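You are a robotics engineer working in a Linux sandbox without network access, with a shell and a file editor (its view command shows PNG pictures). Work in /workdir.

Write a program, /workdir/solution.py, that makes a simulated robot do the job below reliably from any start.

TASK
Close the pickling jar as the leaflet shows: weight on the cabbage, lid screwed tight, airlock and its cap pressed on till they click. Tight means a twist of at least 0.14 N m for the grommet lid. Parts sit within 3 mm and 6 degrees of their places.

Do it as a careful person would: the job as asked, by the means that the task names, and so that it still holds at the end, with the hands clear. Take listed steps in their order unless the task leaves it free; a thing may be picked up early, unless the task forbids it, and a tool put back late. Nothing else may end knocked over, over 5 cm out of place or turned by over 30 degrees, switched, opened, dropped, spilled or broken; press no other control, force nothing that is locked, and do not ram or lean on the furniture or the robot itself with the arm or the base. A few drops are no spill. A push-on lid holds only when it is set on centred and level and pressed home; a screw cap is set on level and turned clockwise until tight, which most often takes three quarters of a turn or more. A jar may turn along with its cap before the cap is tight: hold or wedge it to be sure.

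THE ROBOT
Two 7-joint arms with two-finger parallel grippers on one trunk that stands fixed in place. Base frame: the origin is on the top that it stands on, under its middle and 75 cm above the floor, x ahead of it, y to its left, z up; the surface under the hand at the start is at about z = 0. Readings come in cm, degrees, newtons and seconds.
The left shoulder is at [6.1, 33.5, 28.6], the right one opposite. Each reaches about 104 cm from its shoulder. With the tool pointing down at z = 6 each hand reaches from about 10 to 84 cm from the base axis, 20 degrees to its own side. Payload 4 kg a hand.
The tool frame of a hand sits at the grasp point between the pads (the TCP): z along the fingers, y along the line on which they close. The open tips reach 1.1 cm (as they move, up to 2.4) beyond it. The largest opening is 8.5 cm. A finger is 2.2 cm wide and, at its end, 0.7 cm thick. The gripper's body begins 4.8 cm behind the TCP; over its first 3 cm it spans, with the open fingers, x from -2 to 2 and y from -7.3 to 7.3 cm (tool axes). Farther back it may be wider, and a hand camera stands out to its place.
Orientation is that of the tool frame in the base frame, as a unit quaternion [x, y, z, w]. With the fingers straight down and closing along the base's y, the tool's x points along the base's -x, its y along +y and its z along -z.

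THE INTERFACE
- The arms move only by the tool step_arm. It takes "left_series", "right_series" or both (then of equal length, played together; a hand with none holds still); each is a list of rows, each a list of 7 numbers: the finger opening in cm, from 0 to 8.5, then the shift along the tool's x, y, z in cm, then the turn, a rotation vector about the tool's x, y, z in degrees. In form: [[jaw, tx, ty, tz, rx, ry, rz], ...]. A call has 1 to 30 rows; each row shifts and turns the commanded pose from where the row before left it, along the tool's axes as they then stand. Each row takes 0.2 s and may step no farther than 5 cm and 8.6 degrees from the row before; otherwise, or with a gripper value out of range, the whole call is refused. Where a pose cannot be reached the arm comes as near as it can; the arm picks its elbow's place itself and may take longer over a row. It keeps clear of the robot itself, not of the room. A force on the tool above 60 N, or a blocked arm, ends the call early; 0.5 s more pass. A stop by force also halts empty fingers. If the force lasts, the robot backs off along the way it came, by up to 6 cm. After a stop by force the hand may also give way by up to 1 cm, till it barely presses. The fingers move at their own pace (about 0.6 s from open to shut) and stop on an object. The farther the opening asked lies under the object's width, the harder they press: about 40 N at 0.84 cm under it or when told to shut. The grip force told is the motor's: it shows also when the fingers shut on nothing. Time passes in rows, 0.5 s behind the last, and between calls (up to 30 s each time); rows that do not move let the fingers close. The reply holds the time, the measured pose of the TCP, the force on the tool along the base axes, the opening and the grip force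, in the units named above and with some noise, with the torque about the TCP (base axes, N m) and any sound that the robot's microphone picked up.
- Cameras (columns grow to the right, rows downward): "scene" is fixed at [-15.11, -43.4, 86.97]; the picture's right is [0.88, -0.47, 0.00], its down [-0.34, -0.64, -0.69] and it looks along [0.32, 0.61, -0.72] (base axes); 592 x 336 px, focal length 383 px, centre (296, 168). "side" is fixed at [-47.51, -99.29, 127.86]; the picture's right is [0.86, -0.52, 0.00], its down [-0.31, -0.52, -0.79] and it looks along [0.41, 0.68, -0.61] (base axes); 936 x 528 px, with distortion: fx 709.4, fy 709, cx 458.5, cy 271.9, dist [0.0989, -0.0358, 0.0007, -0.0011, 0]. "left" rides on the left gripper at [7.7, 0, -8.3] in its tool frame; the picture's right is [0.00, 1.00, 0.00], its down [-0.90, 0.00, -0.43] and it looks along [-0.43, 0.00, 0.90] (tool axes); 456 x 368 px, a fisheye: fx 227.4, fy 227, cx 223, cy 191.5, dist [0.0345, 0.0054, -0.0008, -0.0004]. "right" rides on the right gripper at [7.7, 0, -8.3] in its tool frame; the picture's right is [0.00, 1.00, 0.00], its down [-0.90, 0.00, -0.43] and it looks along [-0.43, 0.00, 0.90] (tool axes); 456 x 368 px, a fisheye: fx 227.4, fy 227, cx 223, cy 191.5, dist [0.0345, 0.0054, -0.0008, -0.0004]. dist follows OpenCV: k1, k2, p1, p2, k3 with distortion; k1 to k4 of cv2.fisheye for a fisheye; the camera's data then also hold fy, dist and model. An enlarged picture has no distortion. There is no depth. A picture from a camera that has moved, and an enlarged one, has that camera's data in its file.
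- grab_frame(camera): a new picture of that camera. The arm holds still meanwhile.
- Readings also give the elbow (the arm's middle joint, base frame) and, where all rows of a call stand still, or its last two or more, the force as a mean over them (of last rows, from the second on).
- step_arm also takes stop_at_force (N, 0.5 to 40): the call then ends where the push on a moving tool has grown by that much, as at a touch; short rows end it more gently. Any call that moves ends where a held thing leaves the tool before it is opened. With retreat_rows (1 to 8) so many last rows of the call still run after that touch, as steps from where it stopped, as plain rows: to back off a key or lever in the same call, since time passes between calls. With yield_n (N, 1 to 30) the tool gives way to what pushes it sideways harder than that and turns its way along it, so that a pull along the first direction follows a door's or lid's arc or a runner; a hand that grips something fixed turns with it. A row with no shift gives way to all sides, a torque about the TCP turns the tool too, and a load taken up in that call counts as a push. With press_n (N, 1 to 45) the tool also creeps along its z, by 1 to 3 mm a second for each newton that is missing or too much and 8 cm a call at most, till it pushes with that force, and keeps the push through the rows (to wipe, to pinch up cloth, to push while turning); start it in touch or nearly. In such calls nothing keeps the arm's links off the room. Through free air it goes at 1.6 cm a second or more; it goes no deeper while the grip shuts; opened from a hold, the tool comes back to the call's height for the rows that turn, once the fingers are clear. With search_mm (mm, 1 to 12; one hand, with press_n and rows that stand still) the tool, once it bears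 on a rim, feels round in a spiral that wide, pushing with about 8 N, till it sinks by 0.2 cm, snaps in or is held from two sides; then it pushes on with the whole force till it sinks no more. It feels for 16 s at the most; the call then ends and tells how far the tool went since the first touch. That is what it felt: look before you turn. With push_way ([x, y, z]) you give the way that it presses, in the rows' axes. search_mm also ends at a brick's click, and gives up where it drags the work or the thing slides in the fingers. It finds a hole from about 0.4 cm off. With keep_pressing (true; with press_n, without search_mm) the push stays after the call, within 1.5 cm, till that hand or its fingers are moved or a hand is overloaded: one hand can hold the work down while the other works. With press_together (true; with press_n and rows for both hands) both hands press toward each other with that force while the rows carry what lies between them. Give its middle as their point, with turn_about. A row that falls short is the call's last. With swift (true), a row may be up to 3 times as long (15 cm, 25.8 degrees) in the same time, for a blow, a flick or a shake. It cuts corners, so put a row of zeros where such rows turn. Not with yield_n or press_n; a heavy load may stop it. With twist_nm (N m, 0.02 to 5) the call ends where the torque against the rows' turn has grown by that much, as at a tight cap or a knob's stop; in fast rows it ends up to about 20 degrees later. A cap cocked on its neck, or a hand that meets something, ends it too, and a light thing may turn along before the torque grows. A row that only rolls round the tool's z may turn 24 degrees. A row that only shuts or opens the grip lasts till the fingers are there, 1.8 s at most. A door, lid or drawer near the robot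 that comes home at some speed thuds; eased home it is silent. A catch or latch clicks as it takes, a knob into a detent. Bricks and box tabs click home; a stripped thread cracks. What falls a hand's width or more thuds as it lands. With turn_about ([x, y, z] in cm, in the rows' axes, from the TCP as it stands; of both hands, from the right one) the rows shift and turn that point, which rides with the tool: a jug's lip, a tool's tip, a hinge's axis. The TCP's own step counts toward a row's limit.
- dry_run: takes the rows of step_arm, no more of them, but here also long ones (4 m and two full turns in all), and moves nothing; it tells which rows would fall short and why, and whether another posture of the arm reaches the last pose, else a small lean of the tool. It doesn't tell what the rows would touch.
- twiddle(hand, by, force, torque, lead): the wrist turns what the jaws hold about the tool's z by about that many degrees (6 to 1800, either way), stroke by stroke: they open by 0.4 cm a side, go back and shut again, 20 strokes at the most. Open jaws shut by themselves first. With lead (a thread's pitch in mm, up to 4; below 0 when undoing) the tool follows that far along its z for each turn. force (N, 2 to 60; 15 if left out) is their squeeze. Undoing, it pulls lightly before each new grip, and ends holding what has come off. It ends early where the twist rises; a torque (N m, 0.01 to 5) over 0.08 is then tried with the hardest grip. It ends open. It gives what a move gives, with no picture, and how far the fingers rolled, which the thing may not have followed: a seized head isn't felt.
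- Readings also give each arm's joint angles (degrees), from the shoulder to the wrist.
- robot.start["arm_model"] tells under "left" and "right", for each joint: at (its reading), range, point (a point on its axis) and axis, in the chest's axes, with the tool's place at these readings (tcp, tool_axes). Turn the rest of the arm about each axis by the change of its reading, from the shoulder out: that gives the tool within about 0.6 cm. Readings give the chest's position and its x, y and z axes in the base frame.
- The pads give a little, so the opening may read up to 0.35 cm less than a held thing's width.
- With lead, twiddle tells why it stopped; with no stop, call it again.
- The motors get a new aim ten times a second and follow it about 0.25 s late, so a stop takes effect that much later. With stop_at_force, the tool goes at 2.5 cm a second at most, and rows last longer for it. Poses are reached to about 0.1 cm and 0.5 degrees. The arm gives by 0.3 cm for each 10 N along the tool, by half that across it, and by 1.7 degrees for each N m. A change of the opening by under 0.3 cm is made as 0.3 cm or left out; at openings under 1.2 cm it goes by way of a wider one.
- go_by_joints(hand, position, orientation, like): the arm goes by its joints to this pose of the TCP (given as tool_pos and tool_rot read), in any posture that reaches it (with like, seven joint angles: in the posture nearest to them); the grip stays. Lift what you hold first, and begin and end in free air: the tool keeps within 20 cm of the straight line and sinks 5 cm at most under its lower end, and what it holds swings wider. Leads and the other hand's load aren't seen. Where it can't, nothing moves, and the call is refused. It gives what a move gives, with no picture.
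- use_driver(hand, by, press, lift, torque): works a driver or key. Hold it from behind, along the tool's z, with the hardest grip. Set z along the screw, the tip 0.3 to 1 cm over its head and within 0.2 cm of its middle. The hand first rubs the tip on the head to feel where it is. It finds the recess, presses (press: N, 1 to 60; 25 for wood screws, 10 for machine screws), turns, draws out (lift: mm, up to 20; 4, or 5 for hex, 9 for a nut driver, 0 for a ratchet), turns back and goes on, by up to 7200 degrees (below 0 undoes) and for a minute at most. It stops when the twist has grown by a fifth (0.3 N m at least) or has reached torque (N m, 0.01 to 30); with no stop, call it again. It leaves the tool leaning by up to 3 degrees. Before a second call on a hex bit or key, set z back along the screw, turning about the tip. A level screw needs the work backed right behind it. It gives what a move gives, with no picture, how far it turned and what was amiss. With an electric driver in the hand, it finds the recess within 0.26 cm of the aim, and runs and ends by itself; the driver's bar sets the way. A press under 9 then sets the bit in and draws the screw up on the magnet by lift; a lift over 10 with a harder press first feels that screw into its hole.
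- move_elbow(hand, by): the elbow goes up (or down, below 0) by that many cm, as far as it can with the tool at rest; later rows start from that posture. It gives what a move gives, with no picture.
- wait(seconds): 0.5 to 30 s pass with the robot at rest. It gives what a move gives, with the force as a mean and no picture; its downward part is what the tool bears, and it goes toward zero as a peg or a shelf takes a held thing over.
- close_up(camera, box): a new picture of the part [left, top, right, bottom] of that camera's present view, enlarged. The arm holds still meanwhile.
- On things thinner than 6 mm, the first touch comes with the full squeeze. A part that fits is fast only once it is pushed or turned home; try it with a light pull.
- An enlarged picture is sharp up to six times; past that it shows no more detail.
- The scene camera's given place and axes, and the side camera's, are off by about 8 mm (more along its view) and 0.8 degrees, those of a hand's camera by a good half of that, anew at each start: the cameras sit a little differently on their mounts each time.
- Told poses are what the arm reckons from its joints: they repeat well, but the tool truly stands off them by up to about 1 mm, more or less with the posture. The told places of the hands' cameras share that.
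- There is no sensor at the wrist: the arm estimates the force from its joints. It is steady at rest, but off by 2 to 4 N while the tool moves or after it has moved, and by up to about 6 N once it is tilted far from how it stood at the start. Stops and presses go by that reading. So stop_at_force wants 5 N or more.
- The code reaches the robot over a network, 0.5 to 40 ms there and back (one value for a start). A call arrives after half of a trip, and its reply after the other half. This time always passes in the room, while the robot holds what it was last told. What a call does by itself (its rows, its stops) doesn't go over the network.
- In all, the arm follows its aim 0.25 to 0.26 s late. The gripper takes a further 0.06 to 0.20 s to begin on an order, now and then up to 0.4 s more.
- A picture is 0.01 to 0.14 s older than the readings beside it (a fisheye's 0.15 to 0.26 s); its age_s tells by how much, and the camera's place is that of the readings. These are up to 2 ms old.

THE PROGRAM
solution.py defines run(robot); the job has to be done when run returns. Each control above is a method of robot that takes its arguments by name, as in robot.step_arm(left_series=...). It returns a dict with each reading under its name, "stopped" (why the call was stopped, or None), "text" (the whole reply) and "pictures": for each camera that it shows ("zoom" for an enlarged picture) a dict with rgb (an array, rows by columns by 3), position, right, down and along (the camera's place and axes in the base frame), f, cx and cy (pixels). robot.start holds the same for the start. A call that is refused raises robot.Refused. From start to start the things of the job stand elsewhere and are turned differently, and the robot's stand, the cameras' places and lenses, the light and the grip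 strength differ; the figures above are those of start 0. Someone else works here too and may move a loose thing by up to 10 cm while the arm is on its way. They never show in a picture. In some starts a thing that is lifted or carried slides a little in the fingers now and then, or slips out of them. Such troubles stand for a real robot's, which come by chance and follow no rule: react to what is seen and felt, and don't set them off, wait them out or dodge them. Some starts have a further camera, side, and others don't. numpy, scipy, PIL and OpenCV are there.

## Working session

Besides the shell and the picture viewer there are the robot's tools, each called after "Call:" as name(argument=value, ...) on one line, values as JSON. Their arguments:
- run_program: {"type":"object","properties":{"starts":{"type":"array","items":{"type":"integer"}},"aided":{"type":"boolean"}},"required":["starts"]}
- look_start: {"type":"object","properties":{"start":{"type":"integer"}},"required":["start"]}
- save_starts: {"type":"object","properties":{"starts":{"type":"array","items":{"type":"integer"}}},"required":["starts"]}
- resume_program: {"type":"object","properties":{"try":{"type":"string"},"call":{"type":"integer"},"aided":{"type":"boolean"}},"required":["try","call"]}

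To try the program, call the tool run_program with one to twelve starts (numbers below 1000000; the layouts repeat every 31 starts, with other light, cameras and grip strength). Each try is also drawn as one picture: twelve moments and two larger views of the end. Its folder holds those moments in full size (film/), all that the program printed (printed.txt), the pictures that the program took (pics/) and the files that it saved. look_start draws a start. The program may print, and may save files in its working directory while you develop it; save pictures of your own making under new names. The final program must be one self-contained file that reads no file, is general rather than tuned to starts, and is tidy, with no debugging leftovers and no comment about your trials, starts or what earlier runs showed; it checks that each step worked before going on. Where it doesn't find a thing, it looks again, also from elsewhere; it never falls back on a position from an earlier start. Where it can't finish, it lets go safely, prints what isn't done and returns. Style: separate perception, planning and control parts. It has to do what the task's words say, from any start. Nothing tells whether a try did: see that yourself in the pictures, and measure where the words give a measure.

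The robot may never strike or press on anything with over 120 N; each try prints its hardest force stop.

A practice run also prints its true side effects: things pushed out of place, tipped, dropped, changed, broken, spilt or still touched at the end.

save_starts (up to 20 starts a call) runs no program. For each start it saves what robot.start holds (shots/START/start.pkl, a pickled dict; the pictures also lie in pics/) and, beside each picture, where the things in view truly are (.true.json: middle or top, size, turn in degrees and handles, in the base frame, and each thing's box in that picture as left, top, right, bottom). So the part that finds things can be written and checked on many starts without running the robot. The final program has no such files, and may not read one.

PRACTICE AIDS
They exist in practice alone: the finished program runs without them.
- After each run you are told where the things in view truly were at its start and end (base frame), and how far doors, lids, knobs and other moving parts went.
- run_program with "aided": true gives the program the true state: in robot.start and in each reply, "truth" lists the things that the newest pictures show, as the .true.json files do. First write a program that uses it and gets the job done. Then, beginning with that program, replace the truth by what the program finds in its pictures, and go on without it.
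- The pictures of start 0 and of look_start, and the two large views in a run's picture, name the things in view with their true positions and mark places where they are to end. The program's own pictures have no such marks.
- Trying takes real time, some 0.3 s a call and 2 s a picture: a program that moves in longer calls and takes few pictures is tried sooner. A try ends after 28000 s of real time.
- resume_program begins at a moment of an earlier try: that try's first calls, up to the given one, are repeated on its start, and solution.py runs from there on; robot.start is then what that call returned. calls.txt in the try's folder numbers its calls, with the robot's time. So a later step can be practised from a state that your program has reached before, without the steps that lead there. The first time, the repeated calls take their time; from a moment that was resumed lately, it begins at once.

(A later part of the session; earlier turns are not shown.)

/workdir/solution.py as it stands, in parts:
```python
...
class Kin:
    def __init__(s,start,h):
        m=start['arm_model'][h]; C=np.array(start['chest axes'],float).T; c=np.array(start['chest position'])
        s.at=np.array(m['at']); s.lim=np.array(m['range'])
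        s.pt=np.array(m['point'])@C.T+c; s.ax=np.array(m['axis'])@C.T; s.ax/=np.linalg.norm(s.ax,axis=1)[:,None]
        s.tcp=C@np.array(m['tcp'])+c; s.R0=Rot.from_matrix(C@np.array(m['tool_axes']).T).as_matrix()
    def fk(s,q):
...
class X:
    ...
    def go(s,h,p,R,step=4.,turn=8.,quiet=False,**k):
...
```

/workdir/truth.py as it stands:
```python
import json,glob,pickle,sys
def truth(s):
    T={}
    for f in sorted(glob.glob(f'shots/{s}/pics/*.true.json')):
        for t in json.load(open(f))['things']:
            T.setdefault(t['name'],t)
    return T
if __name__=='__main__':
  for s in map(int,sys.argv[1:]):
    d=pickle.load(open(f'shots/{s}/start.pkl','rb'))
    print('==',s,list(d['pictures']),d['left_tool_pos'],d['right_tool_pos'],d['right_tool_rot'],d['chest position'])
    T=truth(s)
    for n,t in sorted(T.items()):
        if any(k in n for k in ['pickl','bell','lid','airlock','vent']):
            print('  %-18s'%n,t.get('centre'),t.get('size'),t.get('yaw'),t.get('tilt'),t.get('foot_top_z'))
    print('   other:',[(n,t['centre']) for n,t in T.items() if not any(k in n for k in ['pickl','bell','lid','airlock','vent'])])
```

View /workdir/v/a.png

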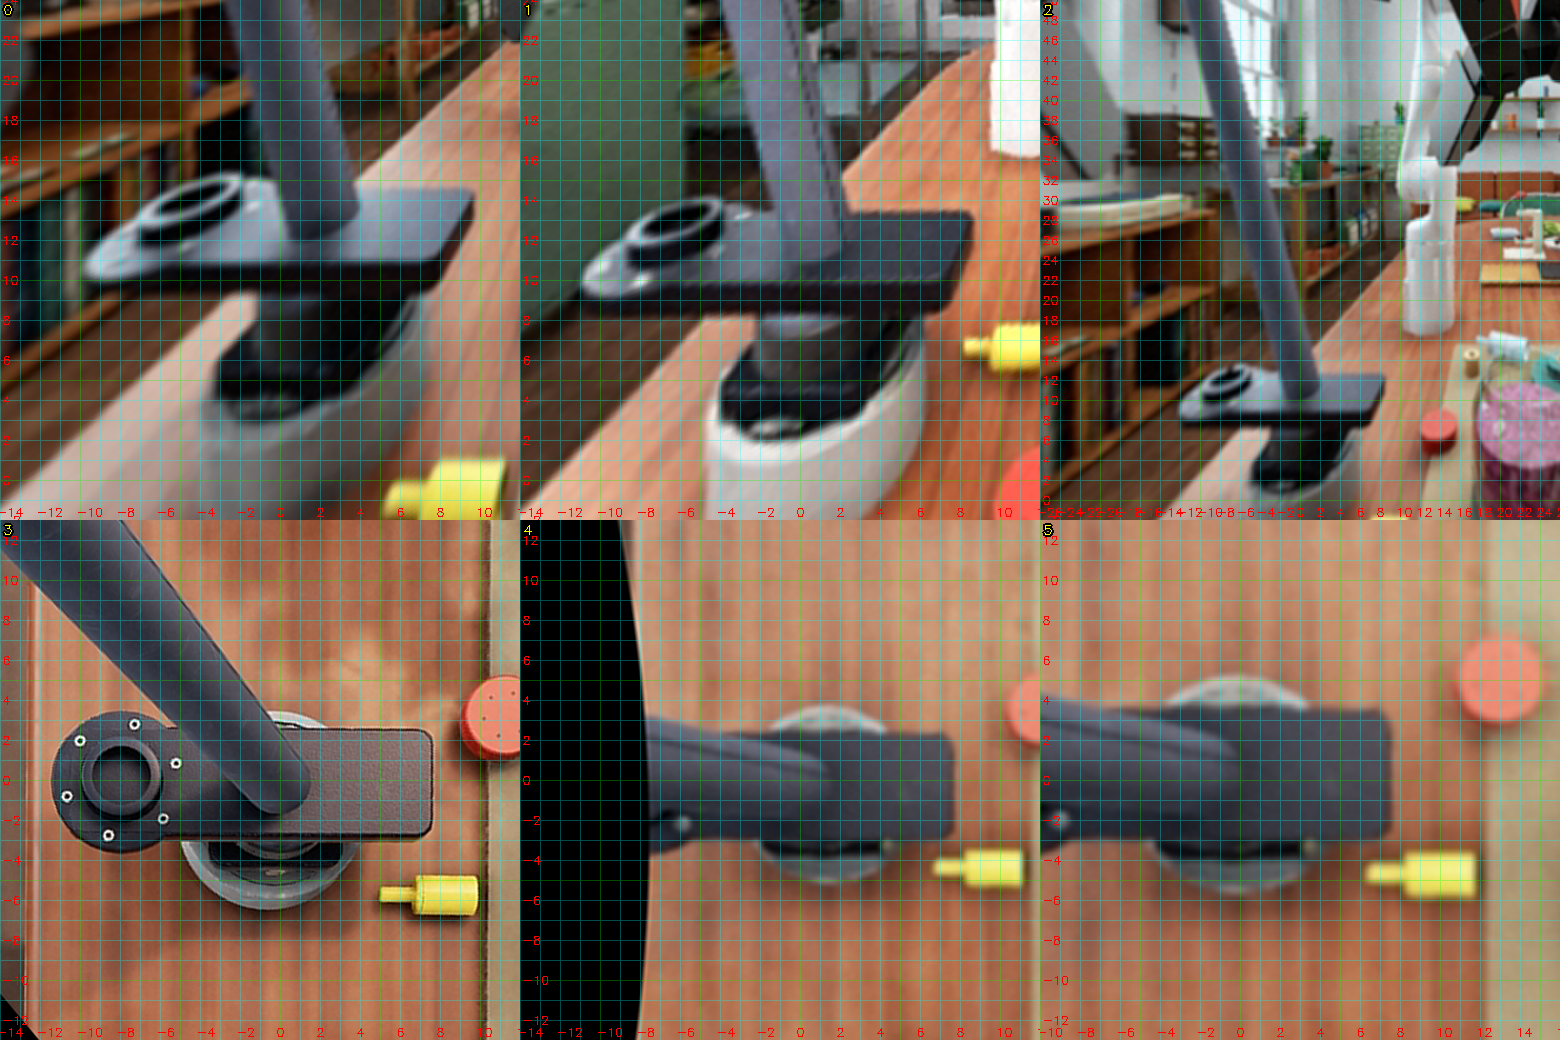

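```bash
cd /workdir && mkdir -p src
cat > src/a_geo.py <<'E'
"""Close a pickling jar: weight, screw lid, airlock cup, float bell and vent cap.

Lengths are in cm, angles in degrees, forces in N and torques in N m.
The file holds, in this order: geometry, models, perception, planning, control and the job.
"""
import itertools
from dataclasses import dataclass, replace
from functools import lru_cache

import cv2
import numpy as np
from scipy.optimize import least_squares
from scipy.spatial.transform import Rotation


# ======================================================================================
# Geometry
# ======================================================================================

AHEAD, LEFT, UP = np.eye(3)


def norm(vectors):
    return np.linalg.norm(vectors, axis=-1)


def unit(vectors):
    return vectors / np.maximum(norm(vectors), 1e-9)[..., None]


def turn(vector):
    """Matrix of a rotation vector in degrees."""
    return cv2.Rodrigues(np.radians(np.asarray(vector, float)))[0]


def turn_vector(matrix):
    return np.degrees(Rotation.from_matrix(matrix).as_rotvec())


def angle(a, b):
    return np.degrees(np.arctan2(norm(np.cross(a, b)), np.sum(a * b, axis=-1)))


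def align(a, b):
    """The smallest rotation that takes direction a to direction b."""
    return turn(unit(np.cross(a, b)) * angle(a, b))


def heading(azimuth):
    return turn(azimuth * UP) @ AHEAD


def basis(axis):
    """Axes (as columns) whose z is the given axis and whose y is level."""
    level = np.cross(UP, axis)
    level = unit(level) if norm(level) > 0.1 else unit(np.cross(axis, AHEAD))
    return np.column_stack([np.cross(level, axis), level, axis])


def box_distance(points, low, high):
    """Signed distance of points to a box along the axes, in any dimension."""
    excess = np.maximum(np.subtract(low, points), np.subtract(points, high))
    return norm(np.maximum(excess, 0)) + np.minimum(excess.max(axis=-1), 0)


def line_distance(points, start, end):
    way = np.subtract(end, start)
    share = np.clip((points - start) @ way / (way @ way), 0, 1)
    return norm(points - start - share[..., None] * way)


@dataclass(frozen=True, eq=False)
class Pose:
    """A frame: its origin and its axes (as columns)."""
    origin: np.ndarray
    axes: np.ndarray

    def outer(self, points):
        return np.asarray(points) @ self.axes.T + self.origin

    def inner(self, points):
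        return (points - self.origin) @ self.axes

    def shifted(self, shift):
        return Pose(self.origin + shift, self.axes)

    def turned(self, rotation, pivot):
        return Pose(pivot + rotation @ (self.origin - pivot), rotation @ self.axes)

    def steps_to(self, goal, length, degrees):
        """Evenly spaced poses after this one, up to the goal."""
        shift, roll = goal.origin - self.origin, turn_vector(goal.axes @ self.axes.T)
        count = int(np.ceil(max(norm(shift) / length, norm(roll) / degrees, 1)))
        return [Pose(self.origin + shift * i / count, turn(roll * i / count) @ self.axes)
                for i in range(1, count + 1)]


@dataclass(frozen=True, eq=False)
class Place:
    """Where a round part is: the middle of its foot and the direction from foot to top."""
    foot: np.ndarray
    axis: np.ndarray

    def at(self, height):
        return self.foot + height * self.axis

    def raised(self, height):
        return Place(self.at(height), self.axis)

    def seen_from(self, pose):
        return Place(pose.inner(self.foot), self.axis @ pose.axes)

    def carried_by(self, pose):
        return Place(pose.outer(self.foot), pose.axes @ self.axis)

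    def polar(self, points):
        """Radius and height of points in the part's own frame."""
        height = (points - self.foot) @ self.axis
        radius = norm(points - self.foot - height[..., None] * self.axis)
        return np.stack([radius, height], axis=-1)

    def circle(self, radius, height, count):
        phase = np.linspace(0, 2 * np.pi, count, endpoint=False)
        spokes = np.column_stack([np.cos(phase), np.sin(phase)]) @ basis(self.axis)[:, :2].T
        return self.at(height) + radius * spokes

    @property
    def tilt(self):
        return angle(self.axis, UP)

E
cat > src/b_parts.py <<'E'

# ======================================================================================
# Models of the parts and of the hand
# ======================================================================================

@dataclass(frozen=True)
class Hold:
    """A stretch of a part that the pads can take."""
    width: float
    lowest: float       # the pads stay above this height of the part
    reach: float        # how far the tips go past the part's axis
    cost: float = 0.0


@dataclass(frozen=True)
class Part:
    name: str
    rings: tuple        # solid rings: inner radius, outer radius, bottom, top
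    holds: tuple = ()
    seat: float = 0.0   # height of its foot above the jar's foot once it is home

    @property
    def radius(self):
        return max(ring[1] for ring in self.rings)

    @property
    def height(self):
        return max(ring[3] for ring in self.rings)

    def middle(self, place):
        return place.at(self.height / 2)

    def distance(self, place, points):
        polar = place.polar(points)
        return np.min([box_distance(polar, (inner or -outer, bottom), (outer, top))
                       for inner, outer, bottom, top in self.rings], axis=0)

    def skin(self, place):
        """Points spread over the outside of the part."""
        return np.vstack([place.circle(outer, height, 16) for _, outer, bottom, top in self.rings
                          for height in np.linspace(bottom, top, 2 + int((top - bottom) / 2))])


JAR = Part("jar", ((0, 5.1, 0, 1.5), (0, 4.8, 1.5, 9.2), (4.5, 4.8, 9.2, 11.4), (3.6, 3.95, 11.4, 13.4)))
WEIGHT = Part("weight", ((0, 3.3, 0, 1.4), (0, 0.9, 1.4, 3.6)), (Hold(1.8, 1.85, 0.8),), 9.2)
LID = Part("lid", ((4.1, 4.45, 0, 1.2), (0, 4.45, 1.2, 1.6), (0, 2.25, 1.6, 3.4), (0.42, 0.9, 3.4, 3.6)),
           (Hold(4.5, 2.0, 0.7),), 12.2)
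CUP = Part("airlock cup", ((0, 0.4, 0, 2.6), (0, 1.75, 2.6, 2.9), (1.55, 1.75, 2.9, 8.8)),
           (Hold(3.5, 4.4, 1.0),), 13.2)
BELL = Part("float bell", ((0, 1.05, 0, 3.4), (0, 0.4, 3.4, 5.2)),
            (Hold(0.8, 3.7, 0.5), Hold(2.1, 1.6, 0.5, cost=4.0)), 17.0)
CAP = Part("vent cap", ((1.85, 2.15, 0, 1.7), (0, 2.15, 1.7, 2.0)), (Hold(4.3, 0.45, 0.8),), 20.3)

BOARD_HALF = np.array([13.5, 26.0])
BOARD_TOP = 1.1
OPEN = 8.5
CAMERA = Pose(np.array([7.7, 0, -8.3]), np.array([[0, -0.903, -0.430], [1, 0, 0], [0, -0.430, 0.903]]))


def tip_reach(width):
    """How far the fingertips stand out beyond the TCP at this opening."""
    return np.sqrt(5.715 ** 2 - (width / 2 - 0.55) ** 2) - 3.256


def hand_boxes(width):
    """The gripper as boxes in the tool frame: low corner, high corner, margin to keep."""
    tip, gap = tip_reach(width), width / 2
    finger = [((-1.1, gap, tip - 0.6), (1.1, gap + 0.8, tip), 0.2),
              ((-1.1, gap, tip - 3.8), (1.1, gap + 1.4, tip - 0.6), 0.2),
              ((-2.0, gap, tip - 6.0), (2.0, min(gap + 3.6, 7.4), tip - 3.8), 0.4),
              ((-2.0, 0.0, -9.5), (2.0, 6.3 + 0.13 * width, -4.8), 0.5)]
    mirrored = [((low[0], -high[1], low[2]), (high[0], -low[1], high[2]), margin) for low, high, margin in finger]
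    cameras = [((3.5, -1.5, -11.6), (9.8, 1.5, -8.2), 0.7), ((3.3, -4.6, -16.8), (8.0, 4.6, -14.0), 0.7),
               ((-5.6, -1.5, -12.0), (-2.0, 1.5, -8.0), 0.5)]
    return finger + mirrored + cameras


@lru_cache(maxsize=None)
def hand_balls(width):
    """The hand as balls in the tool frame: rows of x, y, z and radius."""
    balls = [(0, 0, -depth, 4.6) for depth in (11.5, 14, 17, 20, 23, 27)]
    for low, high, margin in hand_boxes(width):
        ticks = [np.linspace(a, b, 2 + int((b - a) / (0.5 + 3 * margin))) for a, b in zip(low, high)]
        balls += [(*point, margin) for point in itertools.product(*ticks)]
    return np.array(balls)


@dataclass(frozen=True, eq=False)
class Load:
    """A part in the hand, with its place in the tool frame."""
    part: Part
    place: Place

    def balls(self):
        skin = self.part.skin(self.place)
        return np.column_stack([skin, np.full(len(skin), 0.5)])


def is_hidden(eye, points, width, load=None):
    """Which points (tool frame) the fingers or their load hide from the eye."""
    way = points - eye
    way = np.where(np.abs(way) < 1e-9, 1e-9, way)
    hidden = np.zeros(len(points), bool)
    for low, high, _ in hand_boxes(width)[:8]:
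        near, far = (np.subtract(low, 0.15) - eye) / way, (np.add(high, 0.15) - eye) / way
        entry, leave = np.minimum(near, far).max(axis=1), np.maximum(near, far).min(axis=1)
        hidden |= (entry < leave) & (entry > 0) & (entry < 1)
    if load is not None:
        rays = eye + unit(way)[:, None] * np.arange(6, 20, 0.6)[:, None]
        hidden |= load.part.distance(load.place, rays).min(axis=1) < 0.5
    return hidden

E
cat > src/d_plan.py <<'E'

# ======================================================================================
# Planning
# ======================================================================================

TRAVEL_HEIGHT = 33.0    # hand and load stay above this between two places of work
STANDOFF = 10.0         # a part is looked at from this far back along the approach


def tool_axes(azimuth, tilt, axis=UP):
    """Fingers down along an axis and tilted about their closing line; camera lowest below 0."""
    return basis(axis) @ turn(azimuth * UP) @ np.diag([-1.0, 1.0, -1.0]) @ turn(tilt * LEFT)


class Arm:
    """Kinematics of one arm: a shoulder and a wrist of three joints each, and an elbow."""
    REACH = (25.0, 72.0)

    def __init__(self, start, side):
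        model = start["arm_model"][side]
        chest = Pose(np.array(start["chest position"]), np.array(start["chest axes"]).T)
        self.side = side
        self.known = np.array(model["at"])
        self.limits = np.array(model["range"]) + [4, -4]
        self.points = chest.outer(model["point"])
        self.joint_axes = unit(np.array(model["axis"]) @ chest.axes.T)
        self.tool = Pose(chest.outer(model["tcp"]), chest.axes @ np.array(model["tool_axes"]).T)
        self.upright, points, axes = self.forward(np.zeros(7))
        self.signs = np.sign(axes[:, 1] + axes[:, 2])
        self.shoulder = np.array([*points[0, :2], points[1, 2]])
        self.links = np.diff([*points[[1, 3, 5], 2], self.upright.origin[2]])

    def forward(self, joints):
        """The tool's pose, and a point on and the direction of each joint's axis."""
        frame, points, axes = Pose(np.zeros(3), np.eye(3)), [], []
        for point, axis, change in zip(self.points, self.joint_axes, joints - self.known):
            points.append(frame.outer(point))
            axes.append(frame.axes @ axis)
            frame = frame.turned(turn(axes[-1] * change), points[-1])
        return Pose(frame.outer(self.tool.origin), frame.axes @ self.tool.axes), np.array(points), np.array(axes)

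    def stretch(self, pose):
        return pose.origin - self.links[2] * pose.axes[:, 2] - self.shoulder

    def postures(self, pose, swivel):
        """Joint angles within the limits that reach a pose, with the elbow swung out by swivel."""
        upper, lower, _ = self.links
        stretch = self.stretch(pose)
        span, way = norm(stretch), unit(stretch)
        along = (upper ** 2 - lower ** 2 + span ** 2) / (2 * span)
        elbow = along * way + np.sqrt(upper ** 2 - along ** 2) * turn(swivel * way) @ unit(UP - way * way[2])
        found = []
        for flip in (1, -1):
            first, second = self._bearing(elbow, flip)
            frame = turn(first * UP) @ turn(second * LEFT)
            third, fourth = self._bearing((stretch - elbow) @ frame, 1)
            rest = (frame @ turn(third * UP) @ turn(fourth * LEFT)).T @ pose.axes @ self.upright.axes.T
            for twist in (1, -1):
                fifth, sixth = self._bearing(rest[:, 2], twist)
                seventh = np.degrees(np.arctan2(twist * rest[2, 1], -twist * rest[2, 0]))
                found.append(self.signs * [first, second, third, fourth, fifth, sixth, seventh])
        return [joints for joints in found if self.slack(joints) > 0]

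    @staticmethod
    def _bearing(way, sign):
        return np.degrees([np.arctan2(sign * way[1], sign * way[0]), sign * np.arctan2(norm(way[:2]), way[2])])

    def slack(self, joints):
        return min((joints - self.limits[:, 0]).min(), (self.limits[:, 1] - joints).min())

    def follow(self, poses):
        """The easiest unbroken series of postures along poses, with its cost, or None."""
        spans = [norm(self.stretch(pose)) for pose in poses]
        spare = min(min(spans) - self.REACH[0], self.REACH[1] - max(spans))
        if spare < 0:
            return None
        for swivel in (0, 20, -20, 40, -40):
            choices, paths = [self.postures(pose, swivel) for pose in poses], []
            for first in choices[0] if all(choices) else []:
                path = [first]
                for choice in choices[1:]:
                    path.append(min(choice, key=lambda joints: np.abs(joints - path[-1]).sum()))
                path = np.array(path)
                if np.abs(np.diff(path[:, 4:], axis=0)).max(initial=0) < 40:
                    cost = (abs(swivel) / 25 + max(0, 3 - spare) / 2 + np.abs(path[:, [2, 4]]).max() / 100
                            + max(0, 20 - self.slack(path)) / 15 + max(0, 25 - np.abs(path[:, 5]).min()) / 10)
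                    paths.append((cost, path))
            if paths:
                return min(paths, key=lambda entry: entry[0])
        return None

    def balls(self, joints):
        """The forearm and the wrist as balls in the base frame."""
        points = self.forward(joints)[1]
        return np.column_stack([np.linspace(points[3], points[5], 8), np.full(8, 6.5)])


class Bench:
    """What is known of the surroundings: the board, the parts, and the zones to keep out of."""
    SOCKET = Part("socket", ((0, 1.6, 0, 3.0),))

    def __init__(self):
        self.board = None
        self.places = {}

    def floor(self, point):
        """Height of the surface under a point."""
        on_board = self.board is None or np.all(np.abs(self.board.inner(point)[:2]) < BOARD_HALF)
        return BOARD_TOP if on_board else 0.0

    def floor_distance(self, points):
        board = box_distance(self.board.inner(points), (*-BOARD_HALF, -5), (*BOARD_HALF, BOARD_TOP))
        return np.minimum(points[:, 2], board)

    def fixture_distance(self, points):
        """Distance to the robot's stand, to the leaflet behind the board and to the rest of the table."""
        across, along, height = self.board.inner(points).T
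        leaflet = np.maximum(0.94 * (BOARD_HALF[0] + 1 - across) + 0.34 * height, height - 28)
        beyond = np.maximum(BOARD_HALF[1] + 21 - np.abs(along), height - 31)
        mirrored = np.column_stack([points[:, 0], np.abs(points[:, 1]), points[:, 2]])
        return np.min([leaflet, beyond,
                       box_distance(np.column_stack([norm(points[:, :2]), height]), (-5, -5), (5, 8.7)),
                       box_distance(points, (-11.5, -2.7, 8.5), (7.8, 2.7, 10.4)),
                       line_distance(points, (0, 0, 10), (-24, 0, 90)) - 2.5,
                       line_distance(mirrored, (6, 33, 0), (6, 33, 30)) - 5.5,
                       self.SOCKET.distance(Place(self.board.outer(SOCKET_AT), UP), points)], axis=0)

    def clearance(self, balls, touching=(), floor=True):
        """The gap left between balls and everything but the parts that they are meant to touch."""
        points = balls[:, :3]
        gaps = [self.fixture_distance(points)] + ([self.floor_distance(points)] if floor else [])
        gaps += [part.distance(place, points) for part, place in self.places.items() if part not in touching]
        return (np.min(gaps, axis=0) - balls[:, 3]).min()


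SOCKET_AT = (-9.5, 19.0, BOARD_TOP)


def placed_balls(poses, balls):
    return np.vstack([np.column_stack([pose.outer(balls[:, :3]), balls[:, 3]]) for pose in poses])


@dataclass(frozen=True, eq=False)
class Route:
    """A way down from the travelling height: poses, and the posture in which to begin it."""
    arm: Arm
    poses: list
    joints: np.ndarray
    cost: float


@dataclass(frozen=True, eq=False)
class Grasp:
    part: Part
    hold: Hold
    tilt: float

    @property
    def opening(self):
        return self.hold.width + (1.4 if self.part is BELL else 2.0)

    def pose(self, place, azimuth):
        axes = tool_axes(azimuth, self.tilt, place.axis)
        tilt = np.radians(abs(self.tilt))
        height = self.hold.lowest + self.hold.reach * np.cos(tilt) + 1.1 * np.sin(tilt)
        return Pose(place.at(height) + (self.hold.reach - tip_reach(self.hold.width)) * axes[:, 2], axes)

    def load(self):
        place = Place(np.zeros(3), UP)
        return Load(self.part, place.seen_from(self.pose(place, 0)))


class Planner:
    def __init__(self, bench):
        self.bench = bench

    def route(self, arm, poses, width, load=None, touching=(), wanted=1.0):
        """Check a series of poses, led in from the travelling height. None if it cannot be done."""
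        hand = hand_balls(round(width, 1))
        body = hand if load is None else np.vstack([hand, load.balls()])
        if self.bench.clearance(placed_balls(poses[-1:], hand), touching) < 0:
            return None
        lowest = (poses[0].outer(body[:, :3])[:, 2] - body[:, 3]).min()
        poses = [poses[0].shifted(max(0, TRAVEL_HEIGHT - lowest) * UP), *poses]
        dense = poses[:1] + [step for a, b in zip(poses, poses[1:]) for step in a.steps_to(b, 2.0, 15.0)]
        followed = arm.follow(dense)
        if followed is None:
            return None
        cost, path = followed
        limbs = np.vstack([arm.balls(joints) for joints in path[::-3]])
        balls = np.vstack([placed_balls(dense, hand), limbs])
        if self.bench.clearance(balls, touching) < 0:
            return None
        gap = self.bench.clearance(balls[balls[:, 3] > 0.3], touching)
        if load is not None:
            carried = placed_balls(dense, load.balls())
            if self.bench.clearance(carried, (load.part, *touching), floor=False) < -0.2:
                return None
        return Route(arm, poses, path[0], cost + 2 * max(0, wanted - gap) / wanted)

    @staticmethod
    def cheapest(options, check, count=1):
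        """The best results of check over (cost, option) pairs, tried in order of their cost."""
        found = []
        for cost, option in sorted(options, key=lambda entry: entry[0]):
            if len(found) >= count and cost + 0.5 > found[count - 1][0]:
                break
            result = check(option)
            if result is not None:
                found.append((cost + result.cost, option, result))
                found.sort(key=lambda entry: entry[0])
        return [(option, result) for _, option, result in found[:count]]

    def release_place(self, grasp):
        """Where the part is let go: on its seat, or as near to that as the fingers get."""
        jar = self.bench.places[JAR]
        if grasp.part is not BELL:
            return jar.raised(grasp.part.seat)
        rim = CUP.seat + CUP.height
        tilt = np.radians(max(0, abs(grasp.tilt) - 90))
        return jar.raised(max(BELL.seat, rim + 0.4 + 2.5 * np.tan(tilt) - grasp.hold.lowest))

    def deliveries(self, arm, grasp, count=1):
        """Routes that bring a grasped part straight down onto the jar."""
        goal, load = self.release_place(grasp), grasp.load()

        def check(azimuth):
            pose = grasp.pose(goal, azimuth)
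            parts = (grasp.part,)
            if self.bench.clearance(placed_balls([pose], hand_balls(grasp.hold.width)), parts) < 0:
                return None
            return self.route(arm, [pose], grasp.hold.width, None, parts, wanted=2.0)

        return [route for _, route in self.cheapest([(0, azimuth) for azimuth in range(0, 360, 20)], check, count)]

    def pickups(self, arms, part, place, count=3):
        """Ways to take a part such that it can then be delivered: (grasp, azimuth) and route."""
        deliveries = {}

        def check(option):
            arm, grasp, azimuth, way = option
            pose = grasp.pose(place, azimuth)
            route = self.route(arm, [pose.shifted(STANDOFF * way), pose], grasp.opening, grasp.load(), (part,))
            if route is None or not self.fits_round(grasp, place, route.poses[-2], pose):
                return None
            if (arm, grasp) not in deliveries:
                deliveries[arm, grasp] = self.deliveries(arm, grasp)
            best = deliveries[arm, grasp]
            return replace(route, cost=route.cost + best[0].cost) if best else None

        options = []
        tilts = (0, 5, 10, 15, 20, 27, 35, 45, 55, 65, 78, 90, 100, 110)
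        for hold, tilt, sign in itertools.product(part.holds, tilts, (1, -1)):
            if tilt == 0 and sign < 0:
                continue
            grasp = Grasp(part, hold, sign * tilt)
            for azimuth in range(0, 360, 15):
                axes = tool_axes(azimuth, grasp.tilt, place.axis)
                lean, roll = angle(axes[:, 2], -UP), abs(angle(axes[:, 1], UP) - 90)
                if lean > 60 or roll > 35:
                    continue
                cost = hold.cost + roll / 12 + (lean / 30) ** 2 + tilt / 25 + (2 if grasp.tilt > 40 else 0)
                for arm, extra in arms:
                    options.append((cost + extra, (arm, grasp, azimuth, UP)))
                    if lean > 8:
                        options.append((cost + extra + 0.3, (arm, grasp, azimuth, -axes[:, 2])))
        return [(option[1], option[2], route) for option, route in self.cheapest(options, check, count)]

    def fits_round(self, grasp, place, start, pose):
        """Whether the open fingers get round the part, and close, without meeting it or the floor."""
        coming = placed_balls(start.steps_to(pose, 1.0, 15.0), hand_balls(round(grasp.opening, 1)))
        closed = placed_balls([pose], hand_balls(grasp.hold.width))
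        return ((grasp.part.distance(place, coming[:, :3]) - coming[:, 3]).min() > 0
                and (self.bench.floor_distance(closed[:, :3]) - closed[:, 3]).min() > 0)

    def viewpoint(self, arm, part, place, choices, width, load=None, distance=22.0, then=None):
        """A route to a pose from which the hand's camera has a clear view of a part.

        choices lists (cost, tool axes); then is a pose that the hand is to go on to.
        """
        skin, middle = part.skin(place), place.at(part.height * 0.7)

        def check(pose):
            if is_hidden(CAMERA.origin, pose.inner(skin), width, load).mean() > 0.03:
                return None
            eye = pose.outer(CAMERA.origin)
            rays = (eye + (skin - eye) * np.linspace(0.2, 1, 24)[:, None, None]).reshape(-1, 3)
            blocked = self.bench.fixture_distance(rays) < 0
            for other, there in self.bench.places.items():
                if other is not part and other.middle(there)[2] > place.foot[2] and norm(there.foot[:2] - place.foot[:2]) > 2:
                    blocked |= other.distance(there, rays) < 0.3
            route = self.route(arm, [pose] + ([then] if then else []), width, load,
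                               (load.part,) if load else (), wanted=3.0)
            return route and replace(route, cost=route.cost + 10 * blocked.reshape(24, -1).any(axis=0).mean())

        options = []
        for (cost, axes), upward, sideways, extra in itertools.product(choices, (8, 18, 28), (0, -22, 22), (0, 6, 12, 20)):
            way = axes @ CAMERA.axes @ turn(upward * AHEAD) @ turn(sideways * LEFT) @ UP
            slant = angle(way, -UP)
            if slant < 62:
                pose = Pose(middle - (distance + extra) * way - axes @ CAMERA.origin, axes)
                options.append((cost + extra / 6 + abs(sideways) / 30 + (slant / 35) ** 2 + upward / 40, pose))
        found = self.cheapest(options, check)
        return found[0][1] if found else None

    def strokes(self, arm, place, count=3):
        """Ways to turn the lid clockwise by its knob: (grasp, azimuth, sweep) and route."""
        def check(option):
            grasp, azimuth, sweep = option
            poses = [grasp.pose(place, azimuth - part_turn) for part_turn in range(0, sweep + 1, 15)]
            return self.route(arm, poses, grasp.opening, None, (LID,), wanted=3.0)

        options = [(abs(tilt) / 4 + (120 - sweep) / 30, (Grasp(LID, LID.holds[0], tilt), azimuth, sweep))
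                   for tilt in (0, 10, -10, 20, -20, 30, -30) for sweep in (120, 60) for azimuth in range(0, 360, 30)]
        return self.cheapest(options, check, count)

    def swing_is_clear(self, arm, start, goal, width, load):
        """Whether hand and load stay clear while the joints go evenly from start to goal."""
        hand = hand_balls(round(width, 1))
        body = hand if load is None else np.vstack([hand, load.balls()])
        poses = [arm.forward(joints)[0] for joints in np.linspace(start, goal, 25)]
        return self.bench.clearance(placed_balls(poses, body), (load.part,) if load else ()) > 0.5

E
cat > t2.py <<'E'
import pickle,time,sys,numpy as np
exec(''.join(open('src/'+f).read() for f in('a_geo.py','b_parts.py','d_plan.py')))
from truth import truth
np.set_printoptions(precision=1,suppress=True,linewidth=170)
NAMES={JAR:'pickling jar',WEIGHT:'pickle weight',LID:'grommet lid',CUP:'airlock cup',BELL:'float bell',CAP:'vent cap'}
def place_of(part,t):
    a=UP
    if t['tilt']>60: a=heading(t['yaw']+(90 if part is BELL else 0))
    elif t['tilt']>5: a=turn(-t['tilt']*LEFT)@UP
    return Place(np.array(t['centre'])-a*part.height/2,a)
for s in map(int,sys.argv[1:]):
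    st=pickle.load(open(f'shots/{s}/start.pkl','rb'));T=truth(s)
    b=Bench()
    if not all(n in T for n in NAMES.values()): continue
    j=T['pickling jar']['centre']; b.board=Pose(np.array([j[0]+3.5,j[1]+1,0]),np.eye(3))
    b.places={p:place_of(p,T[n]) for p,n in NAMES.items()}
    arms=[(Arm(st,'right'),0),(Arm(st,'left'),1.5)];P=Planner(b);out=[]
    for p in(WEIGHT,LID,CUP,BELL,CAP):
        t=time.time();r=P.pickups(arms,p,b.places[p],1)
        if r:
            g,az,ro=r[0];out.append('%s %s t%d%s c%.1f %.0fs'%(p.name[-4:],ro.arm.side[0],g.tilt,'*' if g.hold.cost else '',ro.cost,time.time()-t))
        else: out.append(p.name+' NONE %.0fs'%(time.time()-t))
        b.places[p]=b.places[JAR].raised(p.seat)
        if p is LID:
            r=P.strokes(arms[0][0],b.places[LID],1); out.append('stroke t%d %d c%.1f'%(r[0][0][0].tilt,r[0][0][2],r[0][1].cost) if r else 'NOSTROKE')
    print(s,' | '.join(out),flush=True)
E
python3 t2.py $(seq 0 19)
```

```text
0 ight r t10 c1.2 10s | lid r t0 c0.4 0s | stroke t0 120 c0.0 |  cup r t-78 c2.1 2s | bell r t-10 c0.6 1s |  cap l t0 c0.4 5s
1 ight r t-10 c2.4 17s | lid r t-10 c1.0 8s | stroke t0 120 c1.1 |  cup l t-78 c1.2 1s | bell r t5 c1.2 5s |  cap r t5 c0.8 3s
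2 ight r t-5 c1.9 17s | lid r t5 c0.5 1s | stroke t0 120 c0.0 |  cup r t-78 c2.3 1s | bell r t0 c0.0 0s |  cap l t0 c0.0 2s
3 ight r t-5 c1.8 17s | lid r t0 c0.3 0s | stroke t0 120 c0.0 | airlock cup NONE 1s | bell r t-5 c1.1 4s |  cap l t0 c0.0 3s
4 ight r t-10 c2.7 17s | lid r t-15 c1.2 12s | stroke t-10 120 c1.6 |  cup l t-78 c1.5 2s | bell r t0 c0.7 1s |  cap r t-27 c1.5 5s
5 ight r t-10 c2.1 24s | lid r t-5 c0.9 9s | stroke t0 120 c1.1 | airlock cup NONE 2s | bell r t5 c1.3 8s |  cap r t10 c0.7 5s
6 ight r t5 c2.2 13s | lid r t-10 c0.9 10s | stroke t0 120 c1.0 |  cup l t-78 c1.2 1s | bell r t-45 c5.5 7s |  cap r t10 c1.1 8s
7 ight r t-5 c1.3 17s | lid r t0 c0.4 0s | stroke t0 120 c0.0 |  cup r t-90 c2.2 1s | bell r t0 c0.6 2s |  cap r t-15 c1.0 7s
8 ight r t-10 c2.1 16s | lid r t5 c0.4 1s | stroke t0 120 c0.0 |  cup r t-78 c1.5 1s | bell r t0 c0.1 0s |  cap l t-27 c0.4 1s
9 ight r t-10 c2.5 19s | lid r t-15 c1.2 11s | stroke t-10 120 c1.6 |  cup l t-90 c2.1 1s | bell l t-27 c0.6 3s |  cap r t-35 c1.8 6s
10 ight r t-5 c2.1 24s | lid r t0 c0.9 6s | stroke t0 120 c0.9 |  cup r t-78 c2.9 5s | bell r t-20 c1.6 8s |  cap r t-27 c1.6 5s
11 ight r t-10 c2.1 27s | lid r t-10 c1.0 9s | stroke t0 120 c1.0 | airlock cup NONE 1s | float bell NONE 1s |  cap r t-35 c1.8 4s
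12 ight r t-5 c1.6 14s | lid r t0 c0.2 0s | stroke t0 120 c0.0 |  cup l t-35 c4.5 1s | bell r t10 c1.6 3s |  cap r t-20 c1.2 5s
13 ight r t-5 c1.7 14s | lid r t0 c0.3 0s | stroke t0 120 c0.0 |  cup r t-55 c1.3 1s | float bell NONE 2s |  cap r t0 c0.0 0s
14 ight r t-5 c1.5 14s | lid r t0 c0.4 0s | stroke t0 120 c0.0 | airlock cup NONE 1s | bell r t-90 c2.9 1s |  cap r t-10 c1.0 4s
15 ight r t0 c1.2 9s | lid r t10 c0.4 1s | stroke t0 120 c0.0 |  cup r t-90 c2.2 2s | bell r t78* c3.2 2s |  cap r t-10 c0.6 6s
16 ight r t-10 c1.9 23s | lid r t0 c0.5 1s | stroke t0 120 c0.5 |  cup r t-78 c1.7 1s | float bell NONE 1s |  cap l t-15 c0.3 4s
Still running in the background as job /tmp/bash_jobs.1000/b76a29fe6af6 (pid 1993).
```

```bash
cd /workdir && kill -- -$(cat /tmp/bash_jobs.1000/b76a29fe6af6/pid); export OMP_NUM_THREADS=1 OPENBLAS_NUM_THREADS=1; python3 -m cProfile -s tottime t2.py 0 | head -25; nproc; uptime
```

```text
0 ight r t10 c1.2 13s | lid r t0 c0.4 0s | stroke t0 120 c0.0 |  cup r t-78 c2.1 3s | bell r t-10 c0.6 2s |  cap l t0 c0.4 7s
         7477565 function calls (7461312 primitive calls) in 26.683 seconds

   Ordered by: internal time

   ncalls  tottime  percall  cumtime  percall filename:lineno(function)
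   373781    7.813    0.000    7.813    0.000 {method 'reduce' of 'numpy.ufunc' objects}
    36506    2.552    0.000    9.194    0.000 <string>:60(box_distance)
   207274    1.602    0.000    5.189    0.000 _linalg.py:2623(norm)
    11681    1.602    0.000    2.812    0.000 <string>:116(polar)
    10056    1.301    0.000    4.591    0.000 <string>:287(postures)
   126181    1.287    0.000    1.287    0.000 {Rodrigues}
    33327    0.685    0.000    2.261    0.000 numeric.py:1556(cross)
   199962    0.565    0.000    0.870    0.000 numeric.py:1420(normalize_axis_tuple)
     3838    0.551    0.000    0.937    0.000 <string>:66(line_distance)
    80448    0.542    0.000    1.348    0.000 <string>:306(_bearing)
    99981    0.380    0.000    1.426    0.000 numeric.py:1482(moveaxis)
   207274    0.317    0.000    5.548    0.000 <string>:23(norm)
   126181    0.288    0.000    1.621    0.000 <string>:31(turn)
    30977    0.273    0.000    0.346    0.000 _shape_base_impl.py:628(column_stack)
    11681    0.255    0.000    0.273    0.000 shape_base.py:380(stack)
     4576    0.246    0.000    0.246    0.000 <string>:81(inner)
    26189    0.214    0.000    0.222    0.000 <string>:78(outer)
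     1498    0.204    0.000    0.927    0.001 <string>:90(steps_to)
     1919    0.203    0.000    3.841    0.002 <string>:357(fixture_distance)
1
 08:33:03 up  1:08,  0 users,  load average: 1.05, 0.91, 0.52
```

```bash
cd /workdir && python3 - <<'E'
import re
def sub(f,a,b):
    s=open(f).read(); assert s.count(a)==1,(f,a,s.count(a)); open(f,'w').write(s.replace(a,b))
sub('src/a_geo.py','    return np.linalg.norm(vectors, axis=-1)','    return np.sqrt(np.einsum("...i,...i", vectors, vectors))')
sub('src/a_geo.py','''def box_distance(points, low, high):
    """Signed distance of points to a box along the axes, in any dimension."""
    excess = np.maximum(np.subtract(low, points), np.subtract(points, high))
    return norm(np.maximum(excess, 0)) + np.minimum(excess.max(axis=-1), 0)
''','''def box_distance(coordinates, low, high):
    """Signed distance to a box along the axes; the points come as one array per coordinate."""
    excess = [np.maximum(a - values, values - b) for values, a, b in zip(coordinates, low, high)]
    return np.sqrt(sum(np.maximum(e, 0) ** 2 for e in excess)) + np.minimum(reduce(np.maximum, excess), 0)
''')
sub('src/a_geo.py','import lru_cache','import lru_cache, reduce')
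sub('src/a_geo.py','''        height = (points - self.foot) @ self.axis
        radius = norm(points - self.foot - height[..., None] * self.axis)
        return np.stack([radius, height], axis=-1)
''','''        offset = points - self.foot
        height = offset @ self.axis
        return np.sqrt(np.maximum(norm(offset) ** 2 - height ** 2, 0)), height
''')
sub('src/d_plan.py','box_distance(self.board.inner(points), ','box_distance(self.board.inner(points).T, ')
sub('src/d_plan.py','box_distance(np.column_stack([norm(points[:, :2]), height]), ','box_distance((norm(points[:, :2]), height), ')
sub('src/d_plan.py','box_distance(points, (-11.5','box_distance(points.T, (-11.5')
sub('src/d_plan.py','''        gaps = [self.fixture_distance(points)] + ([self.floor_distance(points)] if floor else [])
        gaps += [part.distance(place, points) for part, place in self.places.items() if part not in touching]
        return (np.min(gaps, axis=0) - balls[:, 3]).min()
''','''        gaps = self.fixture_distance(points)
        if floor:
            gaps = np.minimum(gaps, self.floor_distance(points))
        for part, place in self.places.items():
            near = norm(points - part.middle(place)) < part.extent + balls[:, 3] + 3
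            if part not in touching and near.any():
                gaps[near] = np.minimum(gaps[near], part.distance(place, points[near]))
        return (gaps - balls[:, 3]).min()
''')
sub('src/b_parts.py','''    def middle(self''','''    @property
    def extent(self):
        return np.hypot(self.radius, self.height / 2)

    def middle(self''')
sub('src/d_plan.py','''            if len(found) >= count and cost + 0.5 > found[count - 1][0]:''','''            if len(found) >= count + 9 or (len(found) >= count and cost + 0.7 > found[count - 1][0]):''')
sub('src/d_plan.py','''[(0, azimuth) for azimuth in range(0, 360, 20)]''','''[(0, azimuth) for azimuth in range(0, 140 * 18, 140)]''')
sub('src/d_plan.py','''a.steps_to(b, 2.0, 15.0)]''','''a.steps_to(b, 2.5, 15.0)]''')
E
cat > src/e_ctl.py <<'E'

# ======================================================================================
# Control
# ======================================================================================

class Trouble(Exception):
    """A step did not go as it should."""


class Hand:
    """Moves one arm and its gripper, and reads what they feel."""

    def __init__(self, robot, side, planner):
        self.robot, self.side, self.planner = robot, side, planner
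        self.arm = Arm(robot.start, side)
        self.reply = robot.start
        self.jaw = OPEN
        self.load = None
        self.parked = False

    def reading(self, name):
        return np.array(self.reply[f"{self.side}_{name}"], float)

    @property
    def pose(self):
        return Pose(self.reading("tool_pos"), Rotation.from_quat(self.reading("tool_rot")).as_matrix())

    @property
    def width(self):
        return float(self.reading("gripper_width"))

    @property
    def heard(self):
        return any(line.startswith("heard") and ("snap" in line or "click" in line)
                   for line in self.reply["text"].splitlines())

    def rest(self, seconds=0.5):
        self.reply = self.robot.wait(seconds=seconds)

    def run_rows(self, rows, **options):
        """Play rows; True if they ran to their end."""
        for first in range(0, len(rows), 30):
            self.reply = self.robot.step_arm(**{f"{self.side}_series": rows[first:first + 30]}, **options)
            if self.reply["stopped"]:
                return False
        return True

    def rows(self, goals, length=4.0, degrees=8.0):
        rows, pose = [], self.pose
        for goal in goals:
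            for step in pose.steps_to(goal, length, degrees):
                shift, roll = pose.inner(step.origin), turn_vector(pose.axes.T @ step.axes)
                rows.append([self.jaw, *map(float, shift), *map(float, roll)])
                pose = step
        return rows

    def still(self, count):
        return [[self.jaw, 0, 0, 0, 0, 0, 0]] * count

    def can_follow(self, goals):
        answer = self.robot.dry_run(**{f"{self.side}_series": self.rows(goals, 100.0, 30.0)})
        return not answer.get(f"{self.side} hand would fall short")

    def move(self, *goals, length=3.0):
        """Go through poses in free air."""
        if not self.run_rows(self.rows(goals, length)) or norm(self.pose.origin - goals[-1].origin) > 0.6:
            raise Trouble(f"the {self.side} hand did not get where it was sent")

    def feel(self, goal, force=6.0, length=0.2):
        """Go slowly toward a pose; True if something was met on the way."""
        for _ in range(4):
            before = self.reading("wrist_force")
            if self.run_rows(self.rows([goal], length), stop_at_force=force):
                return False
            way = unit(goal.origin - self.pose.origin)
            self.rest()
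            if norm(self.reading("wrist_force") - before) > 4 or norm(goal.origin - self.pose.origin) < 0.1:
                break
        return True

    def set_jaw(self, width):
        if abs(width - self.jaw) > 0.01:
            self.jaw = float(width)
            self.run_rows(self.still(2))

    def press(self, force, rows=8, **options):
        """Push straight down with a force."""
        down = [float(value) for value in -UP @ self.pose.axes]
        return self.run_rows(self.still(rows), press_n=force, push_way=down, **options)

    def ease(self):
        """Take the push off, so that the hand does not sink when it lets go."""
        self.press(3, rows=12)

    def lowest_point(self):
        balls = hand_balls(round(self.width, 1))
        balls = balls if self.load is None else np.vstack([balls, self.load.balls()])
        return (self.pose.outer(balls[:, :3])[:, 2] - balls[:, 3]).min()

    def rise(self, height=TRAVEL_HEIGHT):
        missing = height - self.lowest_point()
        if missing > 0.7:
            self.run_rows(self.rows([self.pose.shifted(missing * UP)]))

    def swing(self, pose, joints):
        """Go by the joints to a pose in free air; False if the robot will not."""
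        self.parked = False
        try:
            self.reply = self.robot.go_by_joints(
                hand=self.side, position=pose.origin.tolist(), like=joints.tolist(),
                orientation=Rotation.from_matrix(pose.axes).as_quat().tolist())
        except self.robot.Refused:
            return False
        return not self.reply["stopped"]

    def go_high(self, position, azimuth):
        pose = Pose(np.array(position, float), tool_axes(azimuth, 0))
        return self.swing(pose, self.arm.follow([pose])[1][0])

    def park(self):
        """Stand by, high up and to the arm's own side."""
        if not self.parked:
            sign = np.sign(self.arm.shoulder[1])
            self.rise(TRAVEL_HEIGHT + 6)
            self.parked = self.go_high((22, 66 * sign, 50), 0) or (self.go_home() and self.go_high((22, 66 * sign, 50), 0))

    def go_home(self):
        return self.go_high((34, 0.7 * self.arm.shoulder[1], 52), 0)

    def enter(self, route):
        """Travel to the top of a route; False if the arm cannot get there or cannot follow it."""
        self.rise()
        clear = self.planner.swing_is_clear(self.arm, self.reading("joint angles"), route.joints, self.width, self.load)
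        if not (clear and self.swing(route.poses[0], route.joints)):
            high = route.poses[0].shifted(8 * UP)
            if not (self.go_home() and (self.swing(high, route.joints) or self.swing(route.poses[0], route.joints))):
                return False
        return self.can_follow(route.poses)

E
cat > src/dev_data.py <<'E'
import pickle
NAMES={JAR:'pickling jar',WEIGHT:'pickle weight',LID:'grommet lid',CUP:'airlock cup',BELL:'float bell',CAP:'vent cap'}
np.set_printoptions(precision=2,suppress=True,linewidth=170)
def zoom_box(pic,P,rad):
    v=np.array([pic['right'],pic['down'],pic['along']])@(P-pic['position']);d=norm(v);th=np.arccos(v[2]/d)
    rr=th*(1+pic['dist'][0]*th**2)/max(1e-9,np.hypot(v[0],v[1]));u,w=pic['cx']+pic['f']*rr*v[0],pic['cy']+pic['f']*rr*v[1];h=max(pic['f']*rad/d,30)
    return [int(max(0,u-h)),int(max(0,w-h)),int(min(456,u+h)),int(min(368,w+h))],th
def run(robot):
    LOG=[];T={t['name']:t for t in robot.start['truth']}
    def keep(r,cam,tag,h):
        T.update({t['name']:t for t in r['truth']})
        p=dict(r['pictures'][cam]);LOG.append(dict(tag=tag,pic=p,pose=(h.pose.origin,h.pose.axes),width=h.width,side=h.side));return p
    bench=Bench();bench.board=Pose(np.array([25.5,-15,0]),np.eye(3));P=Planner(bench)
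    L,R=Hand(robot,'left',P),Hand(robot,'right',P)
    R.rise(39);L.park();pics=[]
    for y in(-45,-17,10):
        R.go_high((29,y,42),0);R.rest();pic=keep(robot.grab_frame(camera='right'),'right','survey',R)
        for part,n in NAMES.items():
            if n in T:
                c=np.array(T[n]['centre']);box,th=zoom_box(pic,c,part.extent+3)
                if abs(c[1]-y)<=16 or (y==10 and c[1]>y) or (y==-45 and c[1]<y): keep(robot.close_up(camera='right',box=box),'zoom','far '+n,R)
    bench.board=Pose(np.array([*T['pickling board']['centre'][:2],0]),np.eye(3))
    bench.places={p:Place(np.array(T[n]['centre'])-UP*p.height/2,UP) for p,n in NAMES.items()}
    rng=np.random.default_rng(int(abs(T['vent cap']['yaw']))+int(abs(robot.start['left_tool_pos'][0])*100))
    def look(part,choices,dist):
        ro=P.viewpoint(R.arm,part,bench.places[part],choices,OPEN,distance=dist)
        if ro is None or not R.enter(ro): print('no view',part.name);return
        R.move(*ro.poses);R.rest();c=R.pose.outer(CAMERA.origin);A=R.pose.axes@CAMERA.axes
        pic=dict(robot.start['pictures']['right'],position=c,right=A[:,0],down=A[:,1],along=A[:,2])
        keep(robot.close_up(camera='right',box=zoom_box(pic,part.middle(bench.places[part]),part.extent+2)[0]),'zoom','near '+NAMES[part],R)
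    for az,t,d in((0,0,20),(90,-20,34),(180,0,20),(270,15,30),(45,-35,20)):
        look(LID,[(abs(a)/40+abs(b)/15,tool_axes(az+a,t+b)) for a in(0,30,-30,60,-60) for b in(0,15,-15)],d)
    for part in(JAR,JAR,WEIGHT,CUP,BELL,CAP):
        look(part,[(rng.random()*2,tool_axes(rng.random()*360,rng.uniform(-45,20))) for _ in range(12)],21)
    R.rise()
    for e in LOG: e['pic']['rgb']=cv2.imencode('.png',e['pic']['rgb'])[1]
    pickle.dump(dict(log=LOG,truth=T),open('data.pkl','wb'))
E
cat src/a_geo.py src/b_parts.py src/d_plan.py src/e_ctl.py src/dev_data.py > solution.py; time python3 t2.py 0 4
```

```text
0 ight r t5 c2.6 1s | lid r t0 c0.4 0s | stroke t0 120 c0.0 |  cup r t-78 c2.1 1s | bell r t-5 c1.0 0s |  cap r t-15 c1.2 1s
4 ight r t10 c3.1 1s | lid r t5 c2.7 1s | stroke t-10 120 c1.6 |  cup l t-78 c1.5 1s | bell r t0 c0.7 0s |  cap r t-20 c2.4 1s
real	0m9.485s
user	0m9.517s
sys	0m0.092s
```

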